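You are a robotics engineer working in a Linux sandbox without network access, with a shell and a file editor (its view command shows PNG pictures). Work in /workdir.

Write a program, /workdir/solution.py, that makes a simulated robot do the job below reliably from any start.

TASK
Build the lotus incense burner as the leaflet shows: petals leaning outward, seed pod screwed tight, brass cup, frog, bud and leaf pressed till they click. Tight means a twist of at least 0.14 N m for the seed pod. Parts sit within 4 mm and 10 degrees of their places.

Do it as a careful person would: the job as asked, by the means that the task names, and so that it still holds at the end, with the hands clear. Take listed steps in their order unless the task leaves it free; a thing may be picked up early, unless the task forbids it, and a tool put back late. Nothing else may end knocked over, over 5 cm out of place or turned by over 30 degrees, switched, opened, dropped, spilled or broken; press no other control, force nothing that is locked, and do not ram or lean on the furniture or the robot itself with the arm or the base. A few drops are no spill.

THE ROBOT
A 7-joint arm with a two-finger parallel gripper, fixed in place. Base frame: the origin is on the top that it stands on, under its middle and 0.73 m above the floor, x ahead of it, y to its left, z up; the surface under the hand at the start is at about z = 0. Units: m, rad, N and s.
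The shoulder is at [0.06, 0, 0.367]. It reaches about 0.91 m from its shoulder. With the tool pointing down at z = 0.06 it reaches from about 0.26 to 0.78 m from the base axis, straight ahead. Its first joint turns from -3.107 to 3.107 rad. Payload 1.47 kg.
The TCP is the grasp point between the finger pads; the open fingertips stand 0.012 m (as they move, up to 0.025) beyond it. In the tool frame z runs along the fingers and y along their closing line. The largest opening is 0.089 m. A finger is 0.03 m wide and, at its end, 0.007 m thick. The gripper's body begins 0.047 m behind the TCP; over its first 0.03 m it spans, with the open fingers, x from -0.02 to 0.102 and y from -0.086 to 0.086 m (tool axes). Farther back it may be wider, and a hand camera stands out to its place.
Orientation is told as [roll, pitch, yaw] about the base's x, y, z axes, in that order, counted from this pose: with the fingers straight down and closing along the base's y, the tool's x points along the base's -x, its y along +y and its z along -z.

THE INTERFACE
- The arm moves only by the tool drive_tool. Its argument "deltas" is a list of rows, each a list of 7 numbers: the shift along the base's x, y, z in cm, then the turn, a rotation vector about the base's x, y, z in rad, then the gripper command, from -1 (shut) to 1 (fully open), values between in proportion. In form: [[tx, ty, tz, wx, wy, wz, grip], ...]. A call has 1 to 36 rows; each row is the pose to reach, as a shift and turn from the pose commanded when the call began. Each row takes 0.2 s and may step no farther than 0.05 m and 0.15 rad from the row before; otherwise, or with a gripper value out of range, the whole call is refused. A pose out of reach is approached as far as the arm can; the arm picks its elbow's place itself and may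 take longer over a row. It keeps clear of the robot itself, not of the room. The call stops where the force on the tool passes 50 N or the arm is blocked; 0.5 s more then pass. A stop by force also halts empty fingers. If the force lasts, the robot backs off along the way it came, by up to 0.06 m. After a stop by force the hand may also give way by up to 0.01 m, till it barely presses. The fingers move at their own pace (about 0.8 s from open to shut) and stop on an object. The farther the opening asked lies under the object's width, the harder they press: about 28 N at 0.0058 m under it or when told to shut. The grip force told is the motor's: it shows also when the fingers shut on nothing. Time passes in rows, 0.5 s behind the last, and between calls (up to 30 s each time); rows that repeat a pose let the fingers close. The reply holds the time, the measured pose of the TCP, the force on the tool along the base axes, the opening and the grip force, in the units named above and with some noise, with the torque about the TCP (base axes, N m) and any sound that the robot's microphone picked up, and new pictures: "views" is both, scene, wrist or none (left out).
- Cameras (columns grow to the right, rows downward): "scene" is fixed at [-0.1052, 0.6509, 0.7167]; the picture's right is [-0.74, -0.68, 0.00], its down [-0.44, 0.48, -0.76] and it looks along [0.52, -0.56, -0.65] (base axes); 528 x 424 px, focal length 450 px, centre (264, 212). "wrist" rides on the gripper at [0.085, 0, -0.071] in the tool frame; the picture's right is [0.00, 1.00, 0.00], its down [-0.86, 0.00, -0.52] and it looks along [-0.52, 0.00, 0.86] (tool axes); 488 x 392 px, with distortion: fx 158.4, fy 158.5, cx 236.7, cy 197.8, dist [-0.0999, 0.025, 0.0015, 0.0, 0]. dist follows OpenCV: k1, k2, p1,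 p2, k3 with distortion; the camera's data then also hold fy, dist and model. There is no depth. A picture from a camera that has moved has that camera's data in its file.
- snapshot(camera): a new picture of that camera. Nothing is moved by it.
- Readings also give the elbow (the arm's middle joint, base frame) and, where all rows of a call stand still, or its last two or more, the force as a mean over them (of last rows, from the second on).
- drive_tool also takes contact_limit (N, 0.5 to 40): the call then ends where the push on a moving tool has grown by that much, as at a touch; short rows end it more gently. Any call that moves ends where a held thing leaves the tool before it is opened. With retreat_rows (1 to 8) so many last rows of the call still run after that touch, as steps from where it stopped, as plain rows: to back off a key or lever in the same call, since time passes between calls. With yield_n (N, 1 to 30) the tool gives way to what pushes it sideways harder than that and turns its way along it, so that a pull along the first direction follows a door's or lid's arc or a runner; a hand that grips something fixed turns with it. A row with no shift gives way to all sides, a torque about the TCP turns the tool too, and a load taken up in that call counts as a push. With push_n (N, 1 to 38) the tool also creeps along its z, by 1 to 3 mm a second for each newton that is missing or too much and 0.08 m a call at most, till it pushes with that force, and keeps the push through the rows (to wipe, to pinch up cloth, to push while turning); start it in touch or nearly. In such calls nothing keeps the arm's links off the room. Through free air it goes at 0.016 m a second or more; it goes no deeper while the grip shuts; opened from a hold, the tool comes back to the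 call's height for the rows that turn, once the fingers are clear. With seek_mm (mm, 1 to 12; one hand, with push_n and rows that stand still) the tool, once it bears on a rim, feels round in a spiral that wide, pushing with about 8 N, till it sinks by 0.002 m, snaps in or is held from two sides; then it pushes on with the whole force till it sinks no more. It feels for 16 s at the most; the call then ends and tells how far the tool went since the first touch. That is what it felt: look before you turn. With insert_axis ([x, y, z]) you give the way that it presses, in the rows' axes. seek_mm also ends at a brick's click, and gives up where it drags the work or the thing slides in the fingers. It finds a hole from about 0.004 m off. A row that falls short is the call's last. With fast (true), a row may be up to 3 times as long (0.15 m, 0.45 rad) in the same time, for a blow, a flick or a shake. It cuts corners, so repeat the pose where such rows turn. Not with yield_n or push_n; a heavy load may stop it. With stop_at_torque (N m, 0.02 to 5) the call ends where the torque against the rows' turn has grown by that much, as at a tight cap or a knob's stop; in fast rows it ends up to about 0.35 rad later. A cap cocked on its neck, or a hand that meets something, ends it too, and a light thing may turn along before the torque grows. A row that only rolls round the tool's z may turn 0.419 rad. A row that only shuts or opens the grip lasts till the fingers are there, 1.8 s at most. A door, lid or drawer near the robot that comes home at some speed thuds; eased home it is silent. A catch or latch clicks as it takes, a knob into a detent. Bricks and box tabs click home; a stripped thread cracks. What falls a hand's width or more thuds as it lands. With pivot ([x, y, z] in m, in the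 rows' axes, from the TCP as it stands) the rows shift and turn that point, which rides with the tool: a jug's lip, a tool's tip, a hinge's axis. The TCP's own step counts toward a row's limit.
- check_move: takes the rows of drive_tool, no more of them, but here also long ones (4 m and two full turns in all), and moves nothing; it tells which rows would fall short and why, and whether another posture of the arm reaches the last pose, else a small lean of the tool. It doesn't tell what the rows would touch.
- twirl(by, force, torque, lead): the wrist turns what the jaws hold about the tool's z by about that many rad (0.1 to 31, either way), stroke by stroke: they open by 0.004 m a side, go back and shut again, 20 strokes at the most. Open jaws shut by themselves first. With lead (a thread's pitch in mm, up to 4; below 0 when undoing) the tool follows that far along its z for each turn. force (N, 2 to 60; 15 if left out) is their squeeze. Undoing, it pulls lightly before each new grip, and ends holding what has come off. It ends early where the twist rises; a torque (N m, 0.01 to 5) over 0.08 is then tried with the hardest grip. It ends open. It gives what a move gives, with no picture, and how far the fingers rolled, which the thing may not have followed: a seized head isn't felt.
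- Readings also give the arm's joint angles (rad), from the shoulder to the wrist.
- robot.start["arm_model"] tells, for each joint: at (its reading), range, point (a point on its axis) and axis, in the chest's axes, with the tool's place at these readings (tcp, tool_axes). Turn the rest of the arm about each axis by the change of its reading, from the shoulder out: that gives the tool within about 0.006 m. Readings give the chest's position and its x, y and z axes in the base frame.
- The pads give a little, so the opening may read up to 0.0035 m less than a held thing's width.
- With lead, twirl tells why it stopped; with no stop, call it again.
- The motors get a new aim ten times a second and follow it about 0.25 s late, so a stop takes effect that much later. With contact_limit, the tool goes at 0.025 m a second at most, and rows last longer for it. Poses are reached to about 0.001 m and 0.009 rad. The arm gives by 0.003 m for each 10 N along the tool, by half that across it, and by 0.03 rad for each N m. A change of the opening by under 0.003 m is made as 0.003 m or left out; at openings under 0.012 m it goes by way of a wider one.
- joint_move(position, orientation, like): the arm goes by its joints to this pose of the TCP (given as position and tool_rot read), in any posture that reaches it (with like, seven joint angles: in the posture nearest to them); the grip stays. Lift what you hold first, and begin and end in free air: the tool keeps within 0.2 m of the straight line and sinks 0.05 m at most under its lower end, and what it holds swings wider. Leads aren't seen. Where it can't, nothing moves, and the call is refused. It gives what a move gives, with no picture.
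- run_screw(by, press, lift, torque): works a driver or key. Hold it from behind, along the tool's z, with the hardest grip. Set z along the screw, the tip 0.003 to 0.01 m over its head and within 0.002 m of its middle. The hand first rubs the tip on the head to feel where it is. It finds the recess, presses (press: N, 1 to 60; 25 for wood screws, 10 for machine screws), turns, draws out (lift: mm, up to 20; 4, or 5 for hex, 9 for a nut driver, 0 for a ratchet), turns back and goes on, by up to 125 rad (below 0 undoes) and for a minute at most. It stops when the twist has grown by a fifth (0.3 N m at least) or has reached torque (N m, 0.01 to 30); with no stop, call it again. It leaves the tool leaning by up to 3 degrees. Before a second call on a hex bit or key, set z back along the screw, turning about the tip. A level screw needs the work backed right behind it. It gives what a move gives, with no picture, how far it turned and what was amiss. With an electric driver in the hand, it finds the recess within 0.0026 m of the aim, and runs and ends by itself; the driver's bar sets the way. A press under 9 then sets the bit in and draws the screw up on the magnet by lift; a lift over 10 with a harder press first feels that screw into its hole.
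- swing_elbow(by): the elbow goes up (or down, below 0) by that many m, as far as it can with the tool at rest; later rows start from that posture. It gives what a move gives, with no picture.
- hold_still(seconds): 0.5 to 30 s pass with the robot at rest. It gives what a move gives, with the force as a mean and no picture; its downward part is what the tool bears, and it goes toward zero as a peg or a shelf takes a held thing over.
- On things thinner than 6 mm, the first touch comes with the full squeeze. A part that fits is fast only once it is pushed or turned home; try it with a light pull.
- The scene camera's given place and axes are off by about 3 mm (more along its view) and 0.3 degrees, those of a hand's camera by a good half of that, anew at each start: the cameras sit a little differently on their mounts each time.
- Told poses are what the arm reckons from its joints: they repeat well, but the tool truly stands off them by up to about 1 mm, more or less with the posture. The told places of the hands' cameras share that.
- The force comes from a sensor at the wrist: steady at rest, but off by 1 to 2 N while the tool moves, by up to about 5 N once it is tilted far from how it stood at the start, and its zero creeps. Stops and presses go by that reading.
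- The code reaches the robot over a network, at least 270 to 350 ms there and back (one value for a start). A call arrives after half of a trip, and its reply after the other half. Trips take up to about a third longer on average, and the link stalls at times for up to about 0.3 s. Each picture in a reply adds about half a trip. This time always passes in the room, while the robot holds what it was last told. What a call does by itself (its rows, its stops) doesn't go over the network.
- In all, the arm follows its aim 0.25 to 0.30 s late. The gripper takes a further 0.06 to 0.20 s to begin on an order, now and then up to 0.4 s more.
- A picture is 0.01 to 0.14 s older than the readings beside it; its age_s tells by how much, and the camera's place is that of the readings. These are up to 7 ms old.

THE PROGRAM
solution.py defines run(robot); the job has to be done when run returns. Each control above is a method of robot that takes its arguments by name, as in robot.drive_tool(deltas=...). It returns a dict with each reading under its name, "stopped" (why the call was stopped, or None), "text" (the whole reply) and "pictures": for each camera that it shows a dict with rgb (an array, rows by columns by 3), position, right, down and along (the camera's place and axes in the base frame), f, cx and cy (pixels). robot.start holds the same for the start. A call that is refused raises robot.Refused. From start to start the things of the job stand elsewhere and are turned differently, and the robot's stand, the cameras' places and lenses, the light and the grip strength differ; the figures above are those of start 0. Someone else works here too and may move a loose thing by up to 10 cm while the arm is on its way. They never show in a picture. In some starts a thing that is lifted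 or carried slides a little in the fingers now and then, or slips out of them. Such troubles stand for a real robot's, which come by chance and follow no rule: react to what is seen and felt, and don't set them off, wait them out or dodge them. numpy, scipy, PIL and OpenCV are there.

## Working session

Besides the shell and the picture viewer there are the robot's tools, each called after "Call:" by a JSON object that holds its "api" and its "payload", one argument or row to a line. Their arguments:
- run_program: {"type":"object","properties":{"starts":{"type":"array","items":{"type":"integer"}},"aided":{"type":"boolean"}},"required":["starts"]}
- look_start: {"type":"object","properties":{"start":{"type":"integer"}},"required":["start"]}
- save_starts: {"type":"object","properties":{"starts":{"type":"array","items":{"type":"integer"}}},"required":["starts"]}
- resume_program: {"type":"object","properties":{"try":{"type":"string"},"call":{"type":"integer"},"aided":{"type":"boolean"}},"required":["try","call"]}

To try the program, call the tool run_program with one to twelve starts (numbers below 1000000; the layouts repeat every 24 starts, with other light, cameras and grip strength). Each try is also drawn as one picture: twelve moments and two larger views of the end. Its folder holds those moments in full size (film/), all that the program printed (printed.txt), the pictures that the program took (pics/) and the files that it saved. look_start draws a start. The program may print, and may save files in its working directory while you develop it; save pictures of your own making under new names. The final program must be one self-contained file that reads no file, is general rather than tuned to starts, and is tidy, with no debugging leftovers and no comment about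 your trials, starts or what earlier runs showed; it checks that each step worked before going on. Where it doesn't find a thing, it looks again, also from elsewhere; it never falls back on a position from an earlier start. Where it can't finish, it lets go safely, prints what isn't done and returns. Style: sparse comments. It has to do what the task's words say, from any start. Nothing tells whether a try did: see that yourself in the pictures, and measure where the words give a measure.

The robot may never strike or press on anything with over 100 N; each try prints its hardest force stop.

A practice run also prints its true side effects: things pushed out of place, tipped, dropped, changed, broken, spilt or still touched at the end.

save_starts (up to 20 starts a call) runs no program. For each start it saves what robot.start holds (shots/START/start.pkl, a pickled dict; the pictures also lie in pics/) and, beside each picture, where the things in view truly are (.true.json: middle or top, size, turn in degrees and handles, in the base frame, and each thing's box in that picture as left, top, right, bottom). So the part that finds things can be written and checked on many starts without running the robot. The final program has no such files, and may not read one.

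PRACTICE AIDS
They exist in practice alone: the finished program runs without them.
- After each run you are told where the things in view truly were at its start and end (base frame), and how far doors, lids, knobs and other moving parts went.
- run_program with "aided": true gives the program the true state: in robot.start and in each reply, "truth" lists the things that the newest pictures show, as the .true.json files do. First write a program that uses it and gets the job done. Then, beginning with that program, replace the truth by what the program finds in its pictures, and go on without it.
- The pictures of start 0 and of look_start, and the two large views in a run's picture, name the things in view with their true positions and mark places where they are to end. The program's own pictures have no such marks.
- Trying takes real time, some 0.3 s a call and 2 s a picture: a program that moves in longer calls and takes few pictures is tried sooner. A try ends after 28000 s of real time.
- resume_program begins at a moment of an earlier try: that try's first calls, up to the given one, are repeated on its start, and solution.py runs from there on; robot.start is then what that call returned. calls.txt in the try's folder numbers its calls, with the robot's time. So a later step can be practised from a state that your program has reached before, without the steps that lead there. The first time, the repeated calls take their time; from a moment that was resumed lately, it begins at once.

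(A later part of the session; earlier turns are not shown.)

```bash
cd /workdir; cat src/50_hand.py src/65_clutter.py
```

```text
WIDEST = 0.089
CAMERA = frame(np.array([(0, 1, 0), (-0.8555, 0, -0.5178), (-0.5178, 0, 0.8555)]).T, (0.085, 0, -0.071))


def fingertip(opening):
    return np.sqrt((55 * MM) ** 2 - (opening / 2 - 9 * MM) ** 2) - 29.7 * MM


def hand_blocks(inner, outer):
    """The hand as blocks (x from, x to, |y| from, |y| to, z to) that reach back along the tool without end."""
    a, b, tip = inner / 2 / MM, outer / 2 / MM, fingertip(inner) / MM
    return MM * np.array([(-15, 15, a, b + 7, tip), (-15, 15, a, b + 12, tip - 18), (-17, 17, a, b + 24, tip - 37),
                          (-19, 19, a, b + 40, tip - 51), (-23, 23, -1, 56, -45), (-40, 40, -1, 52, -75),
                          (20, 84, -1, 23, -66), (80, 117, -1, 23, -57), (-58, 0, -1, 25, -88)])


def block_corners(blocks):
    return np.vstack([lattice(b[:2], (-b[3], b[3]), (b[4], -0.1)) for b in blocks])


class HandField:
    """Distances to the hand with its fingers anywhere between two openings, on a grid of 1 mm in the tool's frame."""
    LOW, HIGH, FAR = np.array([-80, 0, -170]), np.array([145, 115, 52]), 20 * MM

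    def __init__(self, inner, outer):
        blocks = hand_blocks(inner, outer)
        self.corners = np.vstack([block_corners(blocks), block_corners(blocks[:1] * (0.33, 0.33, 1, 1, 1))])
        x, y, z = (np.arange(a, b + 1, dtype='f4') * np.float32(MM) for a, b in zip(self.LOW, self.HIGH))
        best = np.full((len(x), len(y), len(z)), self.FAR ** 2, 'f4')
        for x0, x1, y0, y1, z1 in blocks.astype('f4'):
            dx, dy, dz = ((v - np.clip(v, a, b)) ** 2 for v, a, b in ((x, x0, x1), (y, y0, y1), (z, -0.15, z1)))
            np.minimum(best, dx[:, None, None] + dy[:, None] + dz, out=best)
        self.grid = np.sqrt(best).astype('f2')

    def room(self, points, offsets):
        """The least distance of the points (tool's frame) from the hand, moved by each of the offsets."""
        points = np.round(np.c_[points[:, 0], np.abs(points[:, 1]), points[:, 2]] / MM).astype('i4') - self.LOW
        top = self.HIGH - self.LOW
        points = points[((points >= 0) & (points <= top)).all(1)]
        points = points[self.grid[tuple(points.T)] < 0.99 * self.FAR]
        moved = np.clip(points - np.round(offsets / MM).astype('i4')[:, None], 0, top)
        return self.grid[moved[..., 0], moved[..., 1], moved[..., 2]].min(1, initial=self.FAR)


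def own_body(foot):
    """Points on the robot's mounting plate and column, and on the post beside them."""
    plate = lattice(np.arange(-140, 141, 10), np.arange(-135, 216, 10), (0, 35, 70, 85, 100)) * MM
    angle, height = lattice(np.arange(0, 6.28, 0.25), np.arange(0.1, 0.9, 0.015)).T
    column = polar(angle, 0.066, height)[height < 0.44] + foot
    return np.vstack([plate, column]), polar(angle, 0.04, height) + (-0.09, 0.16, 0)


class Space:
    """What stands about, as points above a flat top; snags are tool poses at which something went wrong."""

    def __init__(self, chain, fine=(), rough=(), ground=None, snags=()):
        self.chain, self.ground, self.snags = chain, ground, snags
        body, post = own_body(chain.foot)
        self.fine, self.rough = np.vstack([np.zeros((0, 3)), *fine]), np.vstack([body, post, *rough])
        self.own, self.others = cKDTree(body), cKDTree(np.vstack([thinned(self.fine, 8 * MM), post, *rough]))

    def hand_room(self, T, offsets, field):
        """For poses close together and each offset: the hand's room to things, also when raised, and to the ground."""
        corners = put(T, (field.corners[field.corners[:, 2] > -0.09] + offsets[:, None]).reshape(-1, 3))
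        floor = (corners[..., 2] - self.ground(corners)).reshape(len(T), len(offsets), -1).min(-1)
        room, centre = np.zeros(floor.shape), T[:, :3, 3].mean(0)
        far = norm(self.fine - centre, axis=1)
        fine = np.vstack([self.fine[far < 0.05], thinned(self.fine[(far >= 0.05) & (far < 0.2)], 4 * MM)])
        fine = fine[(fine[:, 2] > self.ground(fine) + 0.5 * MM) | (fine[:, 2] > self.ground(centre[None]) + 2 * MM)]
        coarse = thinned(fine, 4 * MM)
        fine = np.vstack([fine] + [(coarse - h * UP)[coarse[:, 2] > h] for h in (0.01, 0.022, 0.04)])
        rough = self.rough[norm(self.rough - centre, axis=1) < 0.22]
        for i in np.flatnonzero(floor.max(1) > 0):
            near, clutter = (field.room(put(inv(T[i]), points), offsets) for points in (fine, rough))
            room[i] = np.minimum(near, clutter - 4 * MM)
        return room, floor

    def arm_room(self, q):
        balls = self.chain.balls(q)
        room = np.minimum(self.others.query(balls, distance_upper_bound=0.15)[0], balls[..., 2]) - BALLS
        own = self.own.query(balls[:, 4:], distance_upper_bound=0.15)[0] - BALLS[4:]
        return np.minimum(room.min(1), own.min(1))

    def travel_room(self, q, opening, load):
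        """Free room around arm, hand and load in postures q, roughly."""
        T = self.chain.forward(q)[0]
        tip, half = fingertip(opening), opening / 2
        points = np.vstack([block_corners(hand_blocks(opening, opening)[[0, 3, 7]]), load,
                            lattice([0], (-half, 0, half), (tip, 0, -0.03)), [(0.06, 0, -0.07)]])
        points = put(T, points)
        room = np.minimum(self.others.query(points, distance_upper_bound=0.1)[0], points[..., 2] - 0.03)
        room = np.minimum(room, self.own.query(points, distance_upper_bound=0.1)[0])
        return np.minimum(room.min(1), self.arm_room(q) + 0.01)

    def postures(self, T, near, raised=None):
        """For each pose the best posture and its cost, which is infinite where there is none.

        With raised poses, it is the posture there from which the arm comes straight to the pose.
        """
        best, costs, chain = np.zeros((len(T), 7)), np.full(len(T), np.inf), self.chain
        for seed in [np.tile(near, (len(T), 1))] + [chain.seeds(T, swing, flip) for swing, flip in SWINGS]:
            q, done = chain.solve(T, seed)
            i = np.flatnonzero(done)
            if not len(i):
                continue
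            q, room = q[i], self.arm_room(q[i])
            slack = np.minimum(q - chain.low, chain.high - q).min(1)
            cost = (0.5 * np.abs(q[:, 2]) + 0.35 * np.abs(q[:, 4]) + 0.12 * np.abs(q - near).max(1)
                    + 1.5 * (q[:, 5] < 0) + 3 * np.maximum(0.35 - np.abs(q[:, 5]), 0)
                    + 4 * np.maximum(0.35 - slack, 0) + 3 * np.maximum(1.0 - q[:, 3], 0)
                    + 40 * np.maximum(0.045 - room, 0))
            better = (room > 0.012) & (cost < costs[i])
            i, q, cost = i[better], q[better], cost[better]
            if raised is not None and len(i):
                above, done = chain.solve(raised[i], q)
                done &= (np.abs(above - q).max(1) < 0.9) & (self.arm_room(above) > 0.012)
                i, q, cost = i[done], above[done], cost[done]
            best[i], costs[i] = q, cost
        return best, costs

    def approaches(self, T, near):
        """For each pose the posture from which to come to it, and the cost of that."""
        q, cost = self.postures(T, near, lead_in(T)[0])
        for snag in self.snags:
            alike = np.exp(-(norm(rotvec(T @ inv(snag)), axis=1) / 0.35) ** 2)
            cost += (0.5 + 2 * alike) * (norm(T[:, :3, 3] - snag[:3, 3], axis=1) < 0.025)
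        return q, cost

    def hides(self, point, T):
        """Whether something stands between the point and the camera at each tool pose."""
        rays = unit(put(T, [CAMERA[:3, 3]]) - point) * np.arange(0.014, 0.11, 0.005)[:, None]
        return self.others.query(point + rays, distance_upper_bound=0.01)[0].min(1) < 5 * MM


SWINGS = [(swing, False) for swing in (0, 0.6, -0.6, 1.2, -1.2)] + [(swing, True) for swing in (0, 0.7, -0.7)]


class Hand:
    """The robot's calls, with the commanded pose kept track of."""

    def __init__(self, robot):
        self.robot, self.chain = robot, Chain(robot.start)
        self.opening, self.load, self.clicks = WIDEST, np.zeros((0, 3)), 0
        self.random = np.random.default_rng(0)
        self.note(robot.start)
        self.aim = self.at

    def note(self, reply):
        self.reply = reply
        self.at = frame(Rotation.from_euler('xyz', reply['tool_rot']).as_matrix() @ TOOL_DOWN, reply['position'])
        self.q, self.width = np.array(reply['joint angles']), reply['grip_width']
        self.force = np.array(reply['contact_force'])
        heard = [line for line in reply.get('text', '').split('\n') if line.startswith('heard')]
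        self.clicks += any('snap' in line or 'click' in line for line in heard)
        return reply

    def rows(self, path):
        grip = np.clip(2 * self.opening / WIDEST - 1, -1, 1)
        return [[*(100 * (T[:3, 3] - self.aim[:3, 3])).tolist(), *rotvec(T @ inv(self.aim)).tolist(), float(grip)]
                for T in path]

    def call(self, control, **arguments):
        try:
            return self.note(control(**arguments))
        except self.robot.Refused as refusal:
            raise Setback(f'the robot refuses ({refusal})')

    def drive(self, path, **options):
        reply = self.call(self.robot.drive_tool, deltas=self.rows(path), **options)
        self.aim = self.at if reply['stopped'] or 'short' in reply['text'] else path[-1]
        return reply

    def line(self, goal, speed):
        far, turn = gap(self.aim, goal)
        count = int(np.clip(np.ceil(max(far / (0.2 * speed), turn / 0.1)), 1, 34))
        return list(between(self.aim, goal, np.arange(1, count + 1) / count))

    def move(self, goal, speed=0.1, **options):
        return self.drive(self.line(goal, speed) + [goal], **options)

    def can_move(self, *goals):
        return 'every row is in reach' in self.robot.check_move(deltas=self.rows(goals))['text']

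    def grip(self, opening):
        self.opening = opening
        self.drive([self.aim] * 4)

    def jump(self, T, q, splits=4):
        """A joint move; one that the robot refuses is made in halves."""
        angles = Rotation.from_matrix(T[:3, :3] @ TOOL_DOWN).as_euler('xyz')
        try:
            self.call(self.robot.joint_move, position=T[:3, 3].tolist(), orientation=angles.tolist(), like=q.tolist())
        except Setback:
            if not splits:
                raise
            middle = (self.q + q) / 2
            self.jump(self.chain.forward(middle[None])[0][0], middle, splits - 1)
            return self.jump(T, q, splits - 1)
        self.aim = T
        if self.reply['stopped'] or gap(self.at, T)[0] > 8 * MM:
            self.aim = self.at
            raise Setback('the arm was stopped on its way')

    def route(self, goal, space):
        """Postures that lead to the goal through free air."""
        ends = space.travel_room(np.array([self.q, goal]), self.opening, self.load)

        def is_free(route, room):
            q = np.vstack([np.linspace(a, b, int(np.abs(b - a).max() / 0.05) + 3) for a, b in zip(route, route[1:])])
            away = np.stack([np.abs(q - end).max(1) for end in (self.q, goal)], 1)
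            needed = np.minimum((ends - 4 * MM + 0.06 * away).min(1), room)
            return (space.travel_room(q, self.opening, self.load) >= needed).all()

        def raised(q, by, inward=2):
            T = self.chain.forward(q[None])[0]
            out = T[0, :3, 3] * LEVEL - self.chain.foot
            return self.chain.solve(shift(by * UP + inward * by * (0.4 * unit(out) - out)) @ T, q[None])[0][0]

        def ways(detours):
            middle, low, high = (self.q + goal) / 2, self.chain.low + 0.3, self.chain.high - 0.3
            yield []
            for h in (0.06, 0.15):
                yield [raised(middle, h)]
            for inward, h in lattice((0, 2), (0.08, 0.16, 0.26)):
                yield [raised(self.q, h, inward), raised(goal, h, inward)]
            for _ in range(detours):
                via = np.clip(middle + self.random.normal(0, 0.4, 7), low, high)
                yield [raised(self.q, 0.12, 0), raised(via, 0.2), raised(goal, 0.12, 0)]

        for room, detours in ((0.04, 0), (0.025, 30), (0.014, 60)):
            for way in ways(detours):
                if is_free([self.q, *way, goal], room):
                    return [self.q, *way, goal]
        raise Setback('no free way for the arm')

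    def legs(self, a, b):
        """Splits a joint move till the tool keeps near its straight line."""
        path = self.chain.forward(np.linspace(a, b, 9))[0][:, :3, 3]
        bow = norm(path - np.linspace(path[0], path[-1], 9), axis=1).max()
        if bow < 0.14 and path[:, 2].min() > min(path[0, 2], path[-1, 2]) - 0.03:
            return [b]
        return self.legs(a, (a + b) / 2) + self.legs((a + b) / 2, b)

    def travel(self, T, q, space):
        route = self.route(q, space)
        stops = [stop for a, b in zip(route, route[1:]) for stop in self.legs(a, b)]
        for stop in stops[:-1]:
            self.jump(self.chain.forward(stop[None])[0][0], stop)
        self.jump(T, q)

    def face(self, target, eyes, space, limit=0.02):
        """Takes the camera to the handiest of the given places, with the target in its free view."""
        rays = unit(np.asarray(target) - np.atleast_2d(eyes))
        turns = unit(np.cross(UP, rays + (1e-6, 0, 0))) * np.arccos(rays[:, 2:])
        sights = pose(turns, np.atleast_2d(eyes))[:, None, None] @ yawed(np.arange(0, 360, 30) * DEG)[:, None]
        T = (sights @ pose(np.outer((-8 * DEG, -22 * DEG), (1, 0, 0))) @ inv(CAMERA)).reshape(-1, 4, 4)
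        T = T[T[:, 2, 2] < -0.5]
        q, cost = space.postures(T, self.q)
        cost += 0.25 * np.abs(q - self.q).max(1) + 1.5 * (1 + T[:, 2, 2])
        cost[space.travel_room(q, self.opening, self.load) < limit] = np.inf
        for i in np.argsort(cost)[:4]:
            if np.isfinite(cost[i]):
                try:
                    self.travel(T[i], q[i], space)
                    return True
                except Setback:
                    continue
        return False


class Clutter:
    """Room that the pictures have not shown to be empty, as a grid of cells over the top."""
    STEP = 8 * MM

    def __init__(self, world):
        self.world = world
        side, heights = np.arange(-0.72, 0.72, self.STEP), np.arange(0.006, 0.165, self.STEP)
        cells = lattice(side, side, heights) + world.dish.T[:3, 3] * LEVEL
        self.shape, self.cells = (len(side), len(side), len(heights)), cells.astype('f4')
        self.beyond = world.outside(cells[::len(heights)]).reshape(len(side), -1) > 0.01
        self.unknown = np.flatnonzero(world.in_reach(cells))
        self.votes = np.zeros(len(self.unknown), int)
        self.points = np.zeros((0, 3))

    def clear_pixels(self, view):
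        world = self.world
        clear = view.paint(TOP, 0.7) > 0.45
        for fixture in [world.dish, *world.racks]:
            clear |= (drawn(view, [(fixture.shape, fixture.T)]) > 0) & (view.paint(fixture.shape.paints[0], 0.7) > 0.3)
        known = world.covers() + [(HUB, world.dish.T), (LEAFLET, world.leaflet), (PLATE, np.eye(4))]
        clear |= cv2.dilate(drawn(view, known), np.ones((5, 5), 'u1')) > 0
        clear = cv2.morphologyEx(clear.astype('u1'), cv2.MORPH_OPEN, np.ones((3, 3), 'u1'))
        return cv2.morphologyEx(clear, cv2.MORPH_CLOSE, np.ones((7, 7), 'u1')) > 0

    def carve(self, views):
        """One clear view empties a cell among the things of the job; beyond them the views vote."""
        for view in views:
            cells, eye = self.cells[self.unknown], view.T[:3, 3]
            at, behind = view.pixels(cells), cover_masks(view, self.world.covers(), eye - UP, 9) + 0.07
            seen = view.shows(cells, at) & (norm(cells - eye, axis=1) < view.read(behind, at))
            furniture = cv2.morphologyEx((view.paint(TEAK, 0.7) > 0.4).astype('u1'), cv2.MORPH_OPEN, np.ones((19, 19)))
            clear = view.read(self.clear_pixels(view), at) | (view.read(furniture, at) > 0) & (cells[:, 2] > 0.04)
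            weight = np.where(self.beyond.ravel()[self.unknown // self.shape[2]], 3, 20)
            votes = np.minimum(self.votes + seen * np.where(clear, -weight, 1), 8)
            self.unknown, self.votes = self.unknown[votes > -5], votes[votes > -5]
        solid = np.zeros(self.shape, bool)
        solid.flat[self.unknown[self.votes >= 0]] = True
        labels = ndimage.label(solid, np.ones((3, 3, 3)))[0]
        standing = np.intersect1d(labels[..., :4], np.flatnonzero(np.bincount(labels.ravel()) > 5))
        solid &= np.isin(labels, standing)
        solid[self.beyond & solid[..., 3:6].all(-1), :15] = True
        self.points = self.cells[(solid & ~ndimage.binary_erosion(solid)).ravel()].astype(float)

    def space(self, but=None):
        """Everything that stands about but that part."""
        world = self.world
        board = put(world.lens.board, lattice([-0.002], np.arange(-0.21, 0.211, 0.007), np.arange(0, 0.302, 0.007)))
        base = put(world.leaflet, lattice(np.arange(0, 0.19, 0.01), (-0.2, 0.2), [0.01]))
        wall = put(world.wall, lattice([0], np.arange(-0.9, 0.9, 0.02), np.arange(0, 0.9, 0.02)))
        things = world.covers(but) + [(fixture.shape, fixture.T) for fixture in [world.dish, *world.racks]]
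        return Space(world.chain, [put(T, shape.points) for shape, T in things], [self.points, board, base, wall],
                     world.ground, world.snags)
```

```bash
cd /workdir; cat src/60_world.py
```

```text
# ---------------------------------------------------------------- what stands where

class Fixture:
    """The dish or a rack; edges is the shape by which it is located."""

    def __init__(self, shape, edges, T):
        self.shape, self.edges, self.T = shape, edges, T


class Site:
    """A part's seat in a fixture, at a depth below the opening."""

    def __init__(self, fixture, seat, depth):
        self.fixture, self.seat, self.depth = fixture, seat, depth

    @property
    def T(self):
        return self.fixture.T @ self.seat if self.fixture else self.seat


class Part:
    def __init__(self, kind, T, merit, support, visible=0.0):
        self.kind, self.T, self.merit, self.support, self.visible = kind, T, merit, support, visible
        self.site, self.left_at, self.troubles = None, None, 0

    @property
    def heart(self):
        return put(self.T, self.kind.heart)


class World:
    def __init__(self, chain, lens):
        self.chain, self.lens = chain, lens
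        self.random = np.random.default_rng(1)
        self.racks, self.parts, self.snags, self.haunts = [], [], [], []
        self.dish = self.leaflet = self.wall = None

    def peaks(self, views, paint, size, heights, centre, span, step, known=()):
        """Places where a patch of that paint may be, the likeliest first."""
        side = np.arange(-span, span + step / 2, step)
        points = lattice(side, side, heights) + centre * LEVEL
        score, free = np.zeros(len(points)), self.in_reach(points)
        score[free] = votes(views, paint, points[free], size, known)
        score = score.reshape(len(side), len(side), -1)
        best = score.max(-1)
        top = (best == ndimage.maximum_filter(best, max(int(0.6 * size / step), 3))) & (best > 0.04)
        places = points.reshape(score.shape + (3,))[(*np.nonzero(top), score.argmax(-1)[top])]
        return places[np.argsort(-best[top])]

    def ground(self, points):
        height = np.zeros(points.shape[:-1])
        for rack in self.racks:
            local = np.abs(put(inv(rack.T), points))
            height[(local[..., 0] < 0.1065) & (local[..., 1] < 0.1115)] = RACK_TOP
        if self.dish is not None:
            local = put(inv(self.dish.T), points)[..., :2] / MM
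            radius = norm(local, axis=-1)
            height = np.where(radius < 120, np.interp(radius, (58, 100, 114), (10, 11, 15)) * MM, height)
            for at, radius, z in (((0, 0), 57, 27), ((0, 0), 35, 41), (GREEN_SOCKET, 10, 25), (PINK_SOCKET, 10, 25)):
                height[norm(local - at, axis=-1) < radius] = z * MM
        return height

    def find_patch(self, views, paint, place, border):
        """The level pose near the place at which the border has that paint just inside it but not outside."""
        inner, outer = (border + by * unit(border * LEVEL) for by in (-0.012, 0.012))

        def merit(poses, _):
            return sum(sign * v.read(v.paint(paint, 1.5), v.pixels(put(poses, points))).mean(1)
                       for v in views for sign, points in ((1, inner), (-1, outer)))

        T = shift((place + self.random.normal(0, 0.035, (600, 3))) * LEVEL) @ yawed(np.arange(600.0))
        return climb(merit, T, (0, 0, 0), [(s * MM * LEVEL, s * 0.01 * UP) for s in (12, 8, 5, 3, 2, 1)],
                     self.random, 6)[0]

    def find_dish(self, views, centre, span):
        best = None
        covers = self.covers(seated=False)
        for place in self.peaks(views, GLAZE, 0.2, [0.012], centre, span, 0.015)[:4]:
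            near = nearest_views(views, place, 3)
            if not near:
                continue
            T = self.find_patch(near, GLAZE, place, polar(np.arange(0, 6.28, 0.2), 0.119, 0.013))
            turned = T @ yawed(np.arange(0, 360, 1.0) * DEG)
            score = sum(v.read(v.paint(paint, 1.5), v.pixels(put(turned, [(*np.multiply(at, MM), 0.023)])))[:, 0]
                        for v in near for paint, at in ((GREEN, GREEN_SOCKET), (PINK, PINK_SOCKET)))
            T = turned[ndimage.gaussian_filter1d(score, 3, mode='wrap').argmax()]
            T, _, support = fit(HUB, T, spread(T, 4 * MM, 0.3 * MM, 0.002, 0.04), near, (4, 3, 2, 2),
                                covers + self.seated_at(T), slack=2 * MM)
            if support > 0.35 and score.max() > 0.4 and (best is None or support > best[0]):
                best = support, T

    def calibrate(self, views):
        """Finds the camera's true seat on the hand, together with the dish."""
        centre = self.dish.T[:3, 3]
        views = [v for v in nearest_views(views, centre, 12) if unit(v.T[:3, 3] - centre)[2] > 0.6]
        for slack, reaches in ((2 * MM, (5, 4, 3, 2)), (0.25 * MM, (4, 3, 2, 2, 1.5, 1.5))):
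            self.dish.T = fit(HUB, self.dish.T, spread(self.dish.T, 4 * MM, 0.3 * MM, 0.002, 0.03), views, reaches,
                              slack=slack, calibrate=slack < MM)[0]

    def find_racks(self, views):
        found = []
        for place in self.peaks(views, WOOD, 0.2, [RACK_TOP], self.dish.T[:3, 3], 0.45, 0.015)[:3]:
            near = nearest_views(views, place, 4)
            if not near or any(norm(place - rack.T[:3, 3]) < 0.15 for rack in found):
                continue
            rough, options = self.find_patch(near, WOOD, place, PINK_RACK.meshes[0][-2]), []
            for shape, slots in ((PINK_RACK, PINK_SLOTS), (WHITE_RACK, WHITE_SLOTS)):
                for T in rough @ yawed(np.arange(4) * np.pi / 2):
                    T, _, support = fit(shape, T, spread(T, 0.01, 0.3 * MM, 0.002, 0.1), near, (6, 4, 2))
                    middles = put(T, slots[:, :3, 3])
                    dark = np.mean([np.clip(-v.read(v.tones(), v.pixels(middles))[:, 2], 0, 1) for v in near])
                    options.append((support + 0.3 * dark, support, Fixture(shape, shape, T)))
            _, support, rack = max(options, key=lambda option: option[0])
            if support > 0.35 and np.divide(*likeness(rack.shape, rack.T[None], near, 0))[0] > 0.3:
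                found.append(rack)
        return found

    def move_fixture(self, fixture, T):
        fixture.T = T
        for part in self.parts:
            if part.site:
                part.T = part.site.T

    def find_line(self, views, inner, outer, poses, turn):
        """The pose at which the inner points are most clearly brighter than the outer ones."""
        def merit(poses, stage):
            score = 0
            for view in views:
                level = view.kept('level', lambda: np.log(cv2.blur(view.rgb.mean(-1), (3, 3)) + 10))
                a, b = view.pixels(put(poses, inner)), view.pixels(put(poses, outer))
                step = np.clip(view.read(level, a) - view.read(level, b), -0.3, 0.45)
                plain = view.read(view.paint(TOP), b) + 0.3
                score += (step * plain * ~view.read(view.hand_mask(), a) * ~view.read(view.hand_mask(), b)).mean(1)
            return score
        steps = [(s * MM * LEVEL, s * turn * UP) for s in (12, 10, 8, 6, 4, 3, 2, 1)]
        return climb(merit, poses, (0, 0, 0), steps, self.random, 10)[0]

    def find_leaflet(self, views):
        """The leaflet's board, which faces the dish, and the wall behind it."""
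        self.lens.board = None
        count, across, up = 4000, np.linspace(-0.2, 0.2, 15), np.linspace(0.01, 0.13, 5)
        away = heading(self.dish.T[:3, 3] - self.chain.foot) + self.random.uniform(-1.3, 1.3, count)
        places = self.random.uniform((0.13, -0.12, 0), (0.36, 0.12, 0), (count, 3))
        poses = shift(self.dish.T[:3, 3]) @ yawed(away) @ pose(at=places)
        sides = lattice([0], (-1, 1), up)
        board = pitched(28.5 * DEG)
        inner = put(board, np.vstack([lattice([0], across, [0.007]), sides * (1, 0.203, 1)]))
        outer = np.vstack([lattice([-0.012], across, [0]), put(board, sides * (1, 0.222, 1))])
        T = self.find_line(views, inner, outer, poses, 0.005)
        self.leaflet = fit(LEAFLET, T, spread(T, 0.01, 0.5 * MM, 0.003, 0.04), nearest_views(views, T[:3, 3], 6),
                           (6, 4, 3, 2))[0]
        self.lens.board = self.leaflet @ pitched(28.5 * DEG)
        along = np.r_[-0.5:-0.24:0.03, 0.26:0.5:0.03]
        poses = self.leaflet @ shift(self.random.uniform((0.15, 0, 0), (0.26, 0, 0), (300, 3)))
        poses = poses @ yawed(self.random.uniform(-0.08, 0.08, 300))
        self.wall = self.find_line(views, lattice([0], along, [0.012]), lattice([-0.01], along, [0]), poses, 0.002)

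    def seated_at(self, dish):
        return [(p.kind.shape, dish @ p.site.seat) for p in self.parts if self.is_built_in(p)]

    def is_built_in(self, part):
        return part.site is not None and part.site.fixture is self.dish

    def loose(self, kind=None):
        return [part for part in self.parts if kind in (None, part.kind) and not self.is_built_in(part)]

    def covers(self, but=None, seated=True):
        return [(p.kind.shape, p.T) for p in self.parts if p is not but and (seated or not self.is_built_in(p))]

    def search(self, kind, place, views, wide=4 * MM, guess=None, but=None):
        """The part of that kind about that place that fits the views best, at rest or in any pose."""
        shape, count, random = kind.shape, 500, self.random
        hull = thinned(shape.hull, 6 * MM)
        scale = shape.size * views[0].focal[0] / norm(place - views[0].T[:3, 3])

        def merit(poses, stage):
            lowest = put(poses, hull)[..., 2].min(1)
            blur = round(0.06 * scale + 0.5) if stage < 0.4 else 0.7
            return likeness(shape, poses, views, blur, self.ground)[0] + 8 * np.minimum(lowest + 1.5 * MM, 0)

        def alike(A, B):
            points = [(0, 0, 0), 2 * shape.centre] if kind.round else hull
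            return norm(put(A, points) - put(B, points), axis=1).mean() < 0.12 * shape.size

        def best(poses, free, most, handicap):
            steps = [(s * (0.3 * MM + 0.015 * shape.size) * (1 if free else LEVEL), s * 0.04 * (1 if free else UP))
                     for s in (5, 5, 4, 3, 3, 2, 2, 1.5, 1)[::1 if free else 2]]
            tried = []
            for T in climb(merit, poses, kind.heart, steps, random, 24 if free else 6):
                if len(tried) < most and not any(alike(T, other) for other in tried):
                    tried.append(T)
                    doubt = spread(T, 3 * MM, *((3 * MM, 0.15) if free else (0.4 * MM, 0.025)), 0.15)
                    found.append(self.refine(kind, T, doubt, views, (3, 3, 2, 1.5), but))
                    found[-1].merit -= handicap

        found, turns = [], yawed(random.uniform(0, 2 * np.pi, count))
        places = place + random.normal(0, wide, (count, 3))
        for rank, T in enumerate(kind.rests(self.ground(place[None])[0])):
            if abs(put(T, kind.heart)[2] - place[2]) < 0.02 + 3 * wide:
                best(shift(places[:150] * LEVEL) @ turns[:150] @ T, False, 1 if kind.round else 2, 0.04 * min(rank, kind.spins))
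        tilts = pose(random.normal(0, (0.3, 1.0, 0), (count, 3)) + (0, 0.5 * kind.lies.max(), 0))
        best(shift(places) @ turns @ tilts @ shift(-kind.heart), True, 4, 0.1 if kind.spins else 0.02)
        if guess is not None:
            found.append(self.refine(kind, guess, spread(guess, 3 * MM, 1 * MM, 0.05, 0.15), views, (3, 3, 2, 1.5), but))
        return max(found, key=lambda part: part.merit + (0 if guess is None else 0.04 * part.T[:3, 2] @ guess[:3, 2]))

    def refine(self, kind, T, doubt, views, reaches, but=None):
        def ground(points):
            height = self.ground(points)
            for other in self.parts:
                if self.is_built_in(other) and (other.kind, kind) in ((POD, CUP), (CUP, CONE)):
                    top = other.T[2, 3] + other.kind.shape.hull[:, 2].max()
                    height[norm((points - other.T[:3, 3]) * LEVEL, axis=-1) < 0.012] = top
            return height

        shape, covers = kind.shape, self.covers(but)
        T, visible, support = fit(shape, T, doubt, views, reaches, covers, ground)
        score, total = likeness(shape, T[None], views, 0, ground)
        merit = support + np.clip(score[0] / total[0], -0.5, 1) - np.mean([halo(shape, T, v, covers) for v in views])
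        points = put(T, shape.hull)
        buried = np.mean(points[:, 2] < self.ground(points) - 3 * MM) * (tilt_of(T) > 0.35 or not kind.stem)
        return Part(kind, T, merit / 2 + 40 * min(points[:, 2].min() + 2 * MM, 0) - 0.5 * buried, support, visible)

    def in_reach(self, points):
        free = norm(points - self.chain.foot, axis=-1) < 0.82
        free &= (np.abs(points[..., :2] - (0, 0.04)) > (0.14, 0.175)).any(-1)
        if self.wall is not None:
            x, y, z = put(inv(self.leaflet), points).T
            free &= (put(inv(self.wall), points)[..., 0] < 0) & ~((x > 0.55 * z) & (np.abs(y) < 0.21))
        return free

    def outside(self, points):
        """How far the points lie outside the part of the top on which the things of the job stand."""
        corners = [put(fixture.T, fixture.shape.hull) for fixture in [self.dish, *self.racks]]
        planes = ConvexHull(np.vstack(corners + self.haunts)[:, :2]).equations
        return (points[..., :2] @ planes[:, :2].T + planes[:, 2]).max(-1)

    def discover(self, kind, views, wanted, centre=None, span=0.62):
        """Adds parts of that kind that the views show, till there are enough good ones."""
        size = 2 * norm(np.ptp(kind.shape.meshes[0].reshape(-1, 3), axis=0)) / 3
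        heights = [0.008, 0.02, 0.034, 0.048] + [0.075, 0.09, 0.105] * (kind in (BUD, LEAF))
        centre, tried, doubtful, good = self.dish.T[:3, 3] if centre is None else centre, [], [], []
        for _ in range(3):
            known, before = self.covers() + [(HUB, self.dish.T)], len(good)
            places = self.peaks(views, kind.shape.paints[0], size, heights, centre, span, max(size / 6, 4 * MM), known)
            for place in places[:wanted + 6]:
                near = nearest_views(views, place, 3)
                if not near or any(norm(place - other) < 0.008 for other in tried):
                    continue
                tried.append(place)
                part = self.search(kind, place, near, 0.12 * size + 2 * MM)
                least = 0.35 if self.outside(part.heart) < 0.11 else 0.72 if kind is CUP else 0.5
                if part.merit > max(least, 0.6) and self.is_new(part):
                    good.append(part)
                    self.parts.append(part)
                    self.haunts.append(part.heart)
                elif part.merit > least:
                    doubtful.append(part)
                if len(good) == wanted:
                    return good
            if len(good) == before:
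                break
        for part in sorted(doubtful, key=lambda part: -part.merit):
            if len(good) < wanted and self.is_new(part):
                good.append(part)
                self.parts.append(part)
        return good

    def is_new(self, part):
        return all(norm(part.heart - other.heart) > 0.014 for other in self.parts)
```

```bash
cd /workdir; cat src/70_plan.py
```

```text
# ---------------------------------------------------------------- choosing grips

def lead_in(T):
    """The poses by way of which the hand comes to T: raised, then drawn back."""
    back = T @ shift(0, 0, -0.04)
    return shift(0.045 * UP) @ back, back


def squared_up(kind, T, across=None):
    """A round part's pose, spun so that its y lies level, or along that line."""
    if not kind.round or (across is None and abs(T[2, 2]) > 0.97):
        return T
    return T @ yawed(heading(T[:3, :3].T @ (np.cross(UP, T[:3, 2]) if across is None else across)) - np.pi / 2)


def levelled(kind, T):
    """A rolled petal's pose as level fingers meet it, with the hold as low as the lower edge."""
    (hold, width), across = kind.holds[0], T[:3, 1]
    turn = unit(np.cross(across, across * LEVEL)) * abs(np.arcsin(across[2]))
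    return shift(-width / 2 * abs(across[2]) * UP) @ about(put(T, hold), turn) @ T


class Grips:
    """All ways to hold a kind of part: turns of the hand about the hold, each with a choice of spots on the pads."""

    def __init__(self, kind, hold, width):
        self.kind, self.hold, self.width = kind, hold, width
        by_tab = hold[2] < 0
        spins = np.arange(0, 360, 20) * DEG if kind.spins else np.array([0.0])
        leans = (np.arange(0, 181, 7.5) if kind.spins else np.arange(-120, 121, 6) + 180 * by_tab) * DEG
        spin, self.lean, side = lattice(spins, leans, (0, np.pi)).T
        self.turns = shift(self.hold) @ yawed(spin) @ pitched(self.lean) @ yawed(side) @ frame(TOOL_DOWN, (0, 0, 0))
        self.spins = len(spins) if kind.round else 1
        across, depth = lattice((0, 8, -8) if kind.round else (0, 4, -4, 7, -7, 10, -10, 11, -11),
                                (2.5, 3.2, 4, 5, 6, 8, 11, 14) if kind.spins or by_tab else (4, 5, 6, 8, 11, 14)).T
        self.offsets = np.c_[across * MM, 0 * across, depth * MM - fingertip(self.width)]
        self.cost = 0.012 * np.maximum(9 - depth, 0) ** 2 + 0.003 * np.abs(across)
        self.cost += (0.15 if kind.spins else 0.05) * np.maximum(np.abs(across) - 6, 0)
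        self.turn_cost = (1.0 if kind.spins else 0.3) * np.abs(self.lean - np.pi * by_tab)
        if not kind.spins and not by_tab:
            eye = unit(put(self.turns, [CAMERA[:3, 3] - (0, 0, 0.015)])[:, 0] - kind.hold)
            self.turn_cost += np.exp(-(np.arccos(eye @ unit(kind.shape.meshes[0][-1, 0])) / (22 * DEG)) ** 2)
        self.landmarks = [hold, (hold + kind.shape.meshes[0][-1, 0]) / 2, hold * (0.5, 1, 0.5)]
        self.wide = min(self.width + 9 * MM, WIDEST)
        self.taking, self.leaving = HandField(self.width, self.wide), HandField(self.width, self.width + 3 * MM)
        points, opened = kind.shape.points, HandField(self.wide, self.wide)
        side = np.abs(points[:, 1]) if not kind.spins else norm(points[:, :2], axis=1)
        wider = points[side > width / 2 + 1.5 * MM]
        own = [np.minimum(opened.room(put(inv(T), points), self.offsets), self.taking.room(put(inv(T), wider), self.offsets))
               for T in self.turns[:2 * len(leans)]]
        self.fits = np.tile(np.array(own) > 2.5 * MM, (len(spins), 1))

    def only(self, in_tool):
        """The one grip in which a part is held."""
        one = copy(self)
        one.turns = yawed(np.arange(self.spins) * 20 * DEG) @ inv(squared_up(self.kind, in_tool, np.eye(3)[1]))
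        one.lean = np.maximum(np.pi - tilt_of(one.turns) - 10 * DEG, 0)
        one.offsets, one.cost, one.turn_cost = np.zeros((1, 3)), np.zeros(1), np.zeros(self.spins)
        one.fits = np.ones((self.spins, 1), bool)
        return one

    def within(self, lean):
        """Which turns lean no farther than that, and let the camera see the foot of a stem past its head."""
        count = len(self.turns) // self.spins
        good = np.abs(self.lean[:count]) <= lean + 1e-6
        if self.kind in (BUD, LEAF):
            head, width = self.kind.holds[0]
            eyes = put(self.turns[:count], [CAMERA[:3, 3] + self.offsets.mean(0)])[:, 0]
            good &= norm(eyes * LEVEL, axis=1) * head[2] > (width / 2 + 6 * MM) * eyes[:, 2]
        return good[:, None]

    def costs(self, T, space, near, field, allowed):
        """For the part at T the cost of each allowed grip, infinite where it can't be had, and the arm's postures."""
        poses, allowed = T @ self.turns, allowed & self.fits
        costs, postures = np.full(self.fits.shape, np.inf), np.zeros((len(poses), 7))
        i = np.flatnonzero(allowed.any(1) & (poses[:, 2, 2] < -0.2))
        if len(i):
            room, floor = space.hand_room(poses[i], self.offsets, field)
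            free = allowed[i] & (room > 0.9 * MM) & (floor > -0.5 * MM)
            cost = 150 * np.maximum(6 * MM - room, 0) + 700 * np.maximum(2 * MM - room, 0)
            costs[i] = np.where(free, cost + 100 * np.maximum(3 * MM - floor, 0), np.inf)
            i = i[free.any(1)]
        if len(i):
            poses = poses[i] @ pose(at=self.offsets[(costs[i] + self.cost).argmin(1)])
            postures[i], cost = space.approaches(poses, near)
            cost += self.turn_cost[i] / 2 + sum(0.6 * space.hides(point, poses) for point in put(T, self.landmarks))
            if field is self.leaving:
                cost += 50 * np.maximum(0.57 - unit(put(poses, [CAMERA[:3, 3]])[:, 0] - T[:3, 3])[:, 2], 0) ** 2
            costs[i] += cost[:, None]
        return costs, postures


class Options:
    """The grips that can be had on a part at one pose; a round part's spin is left free."""

    def __init__(self, grips, T, space, near, field, allowed=True):
        self.grips, self.T = grips, squared_up(grips.kind, T)
        allowed = np.broadcast_to(allowed, (len(grips.turns) // grips.spins, len(grips.offsets)))
        costs, self.postures = grips.costs(self.T, space, near, field, np.tile(allowed, (grips.spins, 1)))
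        costs = costs.reshape(-1, *allowed.shape)
        self.costs, self.turn = costs.min(0), costs.argmin(0) * len(allowed) + np.arange(len(allowed))[:, None]
        self.open = np.isfinite(self.costs)

    def reach(self, grip):
        """The tool's pose in that grip, and the arm's posture on the way there."""
        turn = self.turn[grip]
        return self.T @ self.grips.turns[turn] @ shift(self.grips.offsets[grip[1]]), self.postures[turn]


class Plan:
    """A grip that takes a part to a site, from where it is or else from the hand."""

    def __init__(self, take, leave, site, extra):
        costs = leave.costs + leave.grips.cost + (take.costs if take else 0)
        grip = np.unravel_index(costs.argmin(), costs.shape)
        self.cost, self.site, self.grips = costs.min() + extra, site, leave.grips
        self.take, self.leave = take and take.reach(grip), leave.reach(grip)


def cheapest(plans):
    return min(plans, key=lambda plan: plan.cost)


class Planner:
    """Finds the next move of a part toward the dish: straight there, into a rack for a new grip, or to a free spot."""

    def __init__(self, clutter, step, part, near):
        self.world, self.space, self.step, self.part, self.near = clutter.world, clutter.space(part), step, part, near
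        self.kind, self.grips = part.kind, step.grips[0]
        self.ends = self.endings(self.grips)
        self.stands = None

    def taking(self, grips, T, allowed=True):
        return Options(grips, T, self.space, self.near, grips.taking, allowed)

    def leaving(self, grips, T, allowed=True):
        return Options(grips, T, self.space, self.near, grips.leaving, allowed)

    def endings(self, grips):
        return [self.leaving(grips, site.T, grips.within(self.step.lean)) for site in self.step.sites]

    def direct(self, take, ends):
        """The best move into the dish, where the hardest seats come first."""
        return cheapest(Plan(take, end, site, -1.3 * min(best.costs.min(), 5))
                        for end, best, site in zip(ends, self.ends, self.step.sites))

    def is_free(self, T):
        points = put(T, thinned(self.kind.shape.points, 5 * MM))
        points = points[points[:, 2] > self.world.ground(points) + 8 * MM]
        return self.space.others.query(points)[0].min() > 7 * MM

    def holders(self):
        """The free slots or holes of the racks that take the part, each with the cost of going on from there."""
        if self.stands is None:
            seats = {(PINK_PETAL, PINK_RACK): PINK_SLOTS, (WHITE_PETAL, WHITE_RACK): WHITE_SLOTS}
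            sites = [Site(rack, seat @ yawed(turn), TAB) for rack in self.world.racks
                     for seat in seats.get((self.kind, rack.shape), []) for turn in (0, np.pi)]
            sites += [Site(rack, shift(np.multiply((*hole, 3), MM)), 17 * MM) for rack in self.world.racks
                      for shape, hole in ((PINK_RACK, PINK_HOLE), (WHITE_RACK, WHITE_HOLE))
                      if rack.shape is shape and self.kind in (BUD, LEAF)]
            others = [put(T, shape.points) for shape, T in self.world.covers(self.part)]
            ending, self.stands = np.any([end.open for end in self.ends], 0), []
            for site in sites:
                if self.is_free(site.T) and all(norm((p - site.T[:3, 3]) * LEVEL, axis=1).min() > 0.011 for p in others):
                    onward = self.direct(self.taking(self.grips, site.T, ending), self.ends).cost + 1.5
                    if np.isfinite(onward):
                        self.stands.append((site, self.leaving(self.grips, site.T, self.grips.within(np.pi)), onward))
        return self.stands

    def short_way(self, take):
        """The best move to the dish or a rack."""
        return cheapest([self.direct(take, self.ends)]
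                        + [Plan(take, stand, site, onward) for site, stand, onward in self.holders()])

    def room(self, places, above):
        """The level distance of the places from all that rises over that height."""
        things = np.vstack([self.space.rough, self.space.fine])
        return cKDTree(things[(things[:, 2] > above) & (things[:, 2] < 0.12)] * LEVEL).query(places * LEVEL)[0]

    def spots(self, count):
        """Roomy flat places between the things of the job."""
        world, size = self.world, self.kind.shape.size
        side = np.arange(-0.5, 0.5, 0.015)
        places = lattice(side, side, [0]) + world.dish.T[:3, 3] * LEVEL
        places = places[(world.outside(places) < -0.02) & (norm(places - world.dish.T[:3, 3], axis=1) > 0.14)]
        places[:, 2] = world.ground(places)
        ring = places[:, None] + polar(np.arange(12) * np.pi / 6, size + 0.012)
        places = places[(world.ground(ring) == places[:, 2:]).all(1) & world.in_reach(places)]
        room = np.where(places[:, 2] > 0, self.room(places, RACK_TOP + MM), self.room(places, 2 * MM))
        merit = np.minimum(room, 0.1) - 0.3 * np.abs(norm(places - world.chain.foot, axis=1) - 0.42)
        chosen = []
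        for i in np.argsort(-merit):
            if room[i] > size + 0.01 and all(norm(places[i] - other) > 0.07 for other in chosen):
                chosen.append(places[i])
        return chosen[:count]

    def restings(self, grips, take):
        """Plans that set the part down elsewhere; a petal may also be left to tip over onto its back."""
        kind, found = self.kind, []
        ways = [[(tilt, tilt)] for tilt in kind.lies]
        if not kind.spins:
            ways[0] += [(tilt * DEG, kind.lies[0]) for tilt in (40, 95, 20, 110, 8, 120, 130)]
        for spot in self.spots(4) if take is None or take.open.any() else []:
            for way in ways:
                for turn in np.arange(0, 1 if kind.round and abs(np.sin(way[0][0])) < 0.1 else 360, 40) * DEG:
                    at = shift(spot) @ yawed(turn)
                    for left, rest in way:
                        site = Site(None, at @ kind.resting(left, 1.5 * MM), 0)
                        plan = Plan(take, self.leaving(grips, site.T, take.open if take else True), site, left != rest)
                        if np.isfinite(plan.cost):
                            again = [self.taking(other, at @ kind.resting(rest)) for other in self.step.grips]
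                            longer = min(options.costs.min() for options in again) + 12 + 4 * abs(rest)
                            plan.cost += 2 + min(self.short_way(again[0]).cost, longer)
                            found.append(plan)
                            break
            if any(plan.cost < 9 for plan in found):
                break
        return found

    def plan(self):
        """The best next move for the part from where it is."""
        T = self.part.T
        takes = [self.taking(self.grips, T)]
        if not self.kind.spins and 0.1 < abs(T[2, 1]) < 0.4:
            takes.append(self.taking(self.grips, levelled(self.kind, T)))
        best = self.direct(takes[0], self.ends)
        for take, enough in zip(takes, (2, 7)):
            if best.cost > enough and take.open.any():
                best = cheapest([best, self.short_way(take)])
        for take in takes + [self.taking(grips, T) for grips in self.step.grips[1:] if best.cost > 7]:
            if best.cost > 7:
                best = cheapest([best, *self.restings(take.grips, take)])
        return best if np.isfinite(best.cost) else None

    def replan(self, grips, in_tool):
        """The best next move for the part as it is held."""
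        grips = grips.only(in_tool)
        best = self.direct(None, self.endings(grips))
        if best.cost > 1:
            best = cheapest([best] + [Plan(None, self.leaving(grips, site.T, grips.within(np.pi)), site, onward)
                                      for site, _, onward in self.holders()])
        if best.cost > 7:
            best = cheapest([best, *self.restings(grips, None)])
        return best if np.isfinite(best.cost) else None

    def drag(self):
        """How the shut fingers can draw a hemmed-in part into the open: tool pose, posture and shift."""
        world, heart, foot = self.world, self.part.heart, self.world.chain.foot
        points = put(self.part.T, thinned(self.kind.shape.points, 4 * MM))
        floor = world.ground(points).min()
        touch = heart * LEVEL + points[norm((points - heart) * LEVEL, axis=1) < 0.012, 2].max() * UP
        shifts = polar(np.arange(0, 360, 15)[:, None] * DEG, np.arange(0, 0.056, 0.005))
        room = self.room(points + shifts[..., None, :], floor + 6 * MM).min(-1)
        merit = np.minimum(room, 0.03) - 0.1 * np.abs(norm(heart + shifts - foot, axis=-1) - 0.42)
        merit -= np.maximum(world.outside(heart + shifts), 0)
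        merit[np.logical_or.accumulate(room < np.minimum(room[:, :1] - MM, 4 * MM), axis=1)] = -1
        shifts, merit = shifts[:, 3:].reshape(-1, 3), merit[:, 3:].ravel()
        for pull in shifts[np.argsort(-merit)[:(merit > -1).sum():4]][:6]:
            reach = self.reach_down(touch, 0, 30, pull)
            if reach:
                return *reach, pull
        return None

    def elbow_room(self):
        """A short shift of the dish that takes its peg away from the robot's column, as far as there is room."""
        world = self.world
        centre, peg = world.dish.T[:3, 3], put(world.dish.T, np.multiply((*PEG, 0), MM)) * LEVEL - world.chain.foot
        shifts = polar(heading(peg) + np.arange(-45, 46, 15)[:, None] * DEG, np.arange(0, 0.037, 0.004)).reshape(-1, 3)
        things = np.vstack([self.space.rough, self.space.fine]) * LEVEL
        things = cKDTree(things[norm(things - centre * LEVEL, axis=1) > 0.122])
        room = things.query((centre + shifts) * LEVEL)[0]
        merit = np.minimum(norm(peg + shifts, axis=1), 0.195) - 0.3 * norm(shifts, axis=1)
        return shifts[np.where(room >= min(room[0], 0.13), merit, -1).argmax()]

    def reach_down(self, point, opening, lean, onward):
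        """The handiest tool pose with the fingertips at the point and room to go onward, and its posture."""
        turns = yawed(np.arange(0, 360, 15) * DEG)[:, None] @ pitched(np.arange(-lean, lean + 1, 10) * DEG)
        turns, field = turns.reshape(-1, 4, 4), HandField(opening, opening)
        poses = shift(point) @ turns @ frame(TOOL_DOWN, (0, 0, 0)) @ shift(0, 0, -fingertip(opening))
        postures, costs = self.space.approaches(poses, self.near)
        room = np.min([self.space.hand_room(shift(share * onward) @ poses, np.zeros((1, 3)), field)[0][:, 0]
                       for share in (0, 0.5, 1)], 0)
        costs = np.where(room > 2 * MM, costs + 8 * tilt_of(turns) + 200 * np.maximum(0.01 - room, 0), np.inf)
        return (poses[costs.argmin()], postures[costs.argmin()]) if np.isfinite(costs.min()) else None
```

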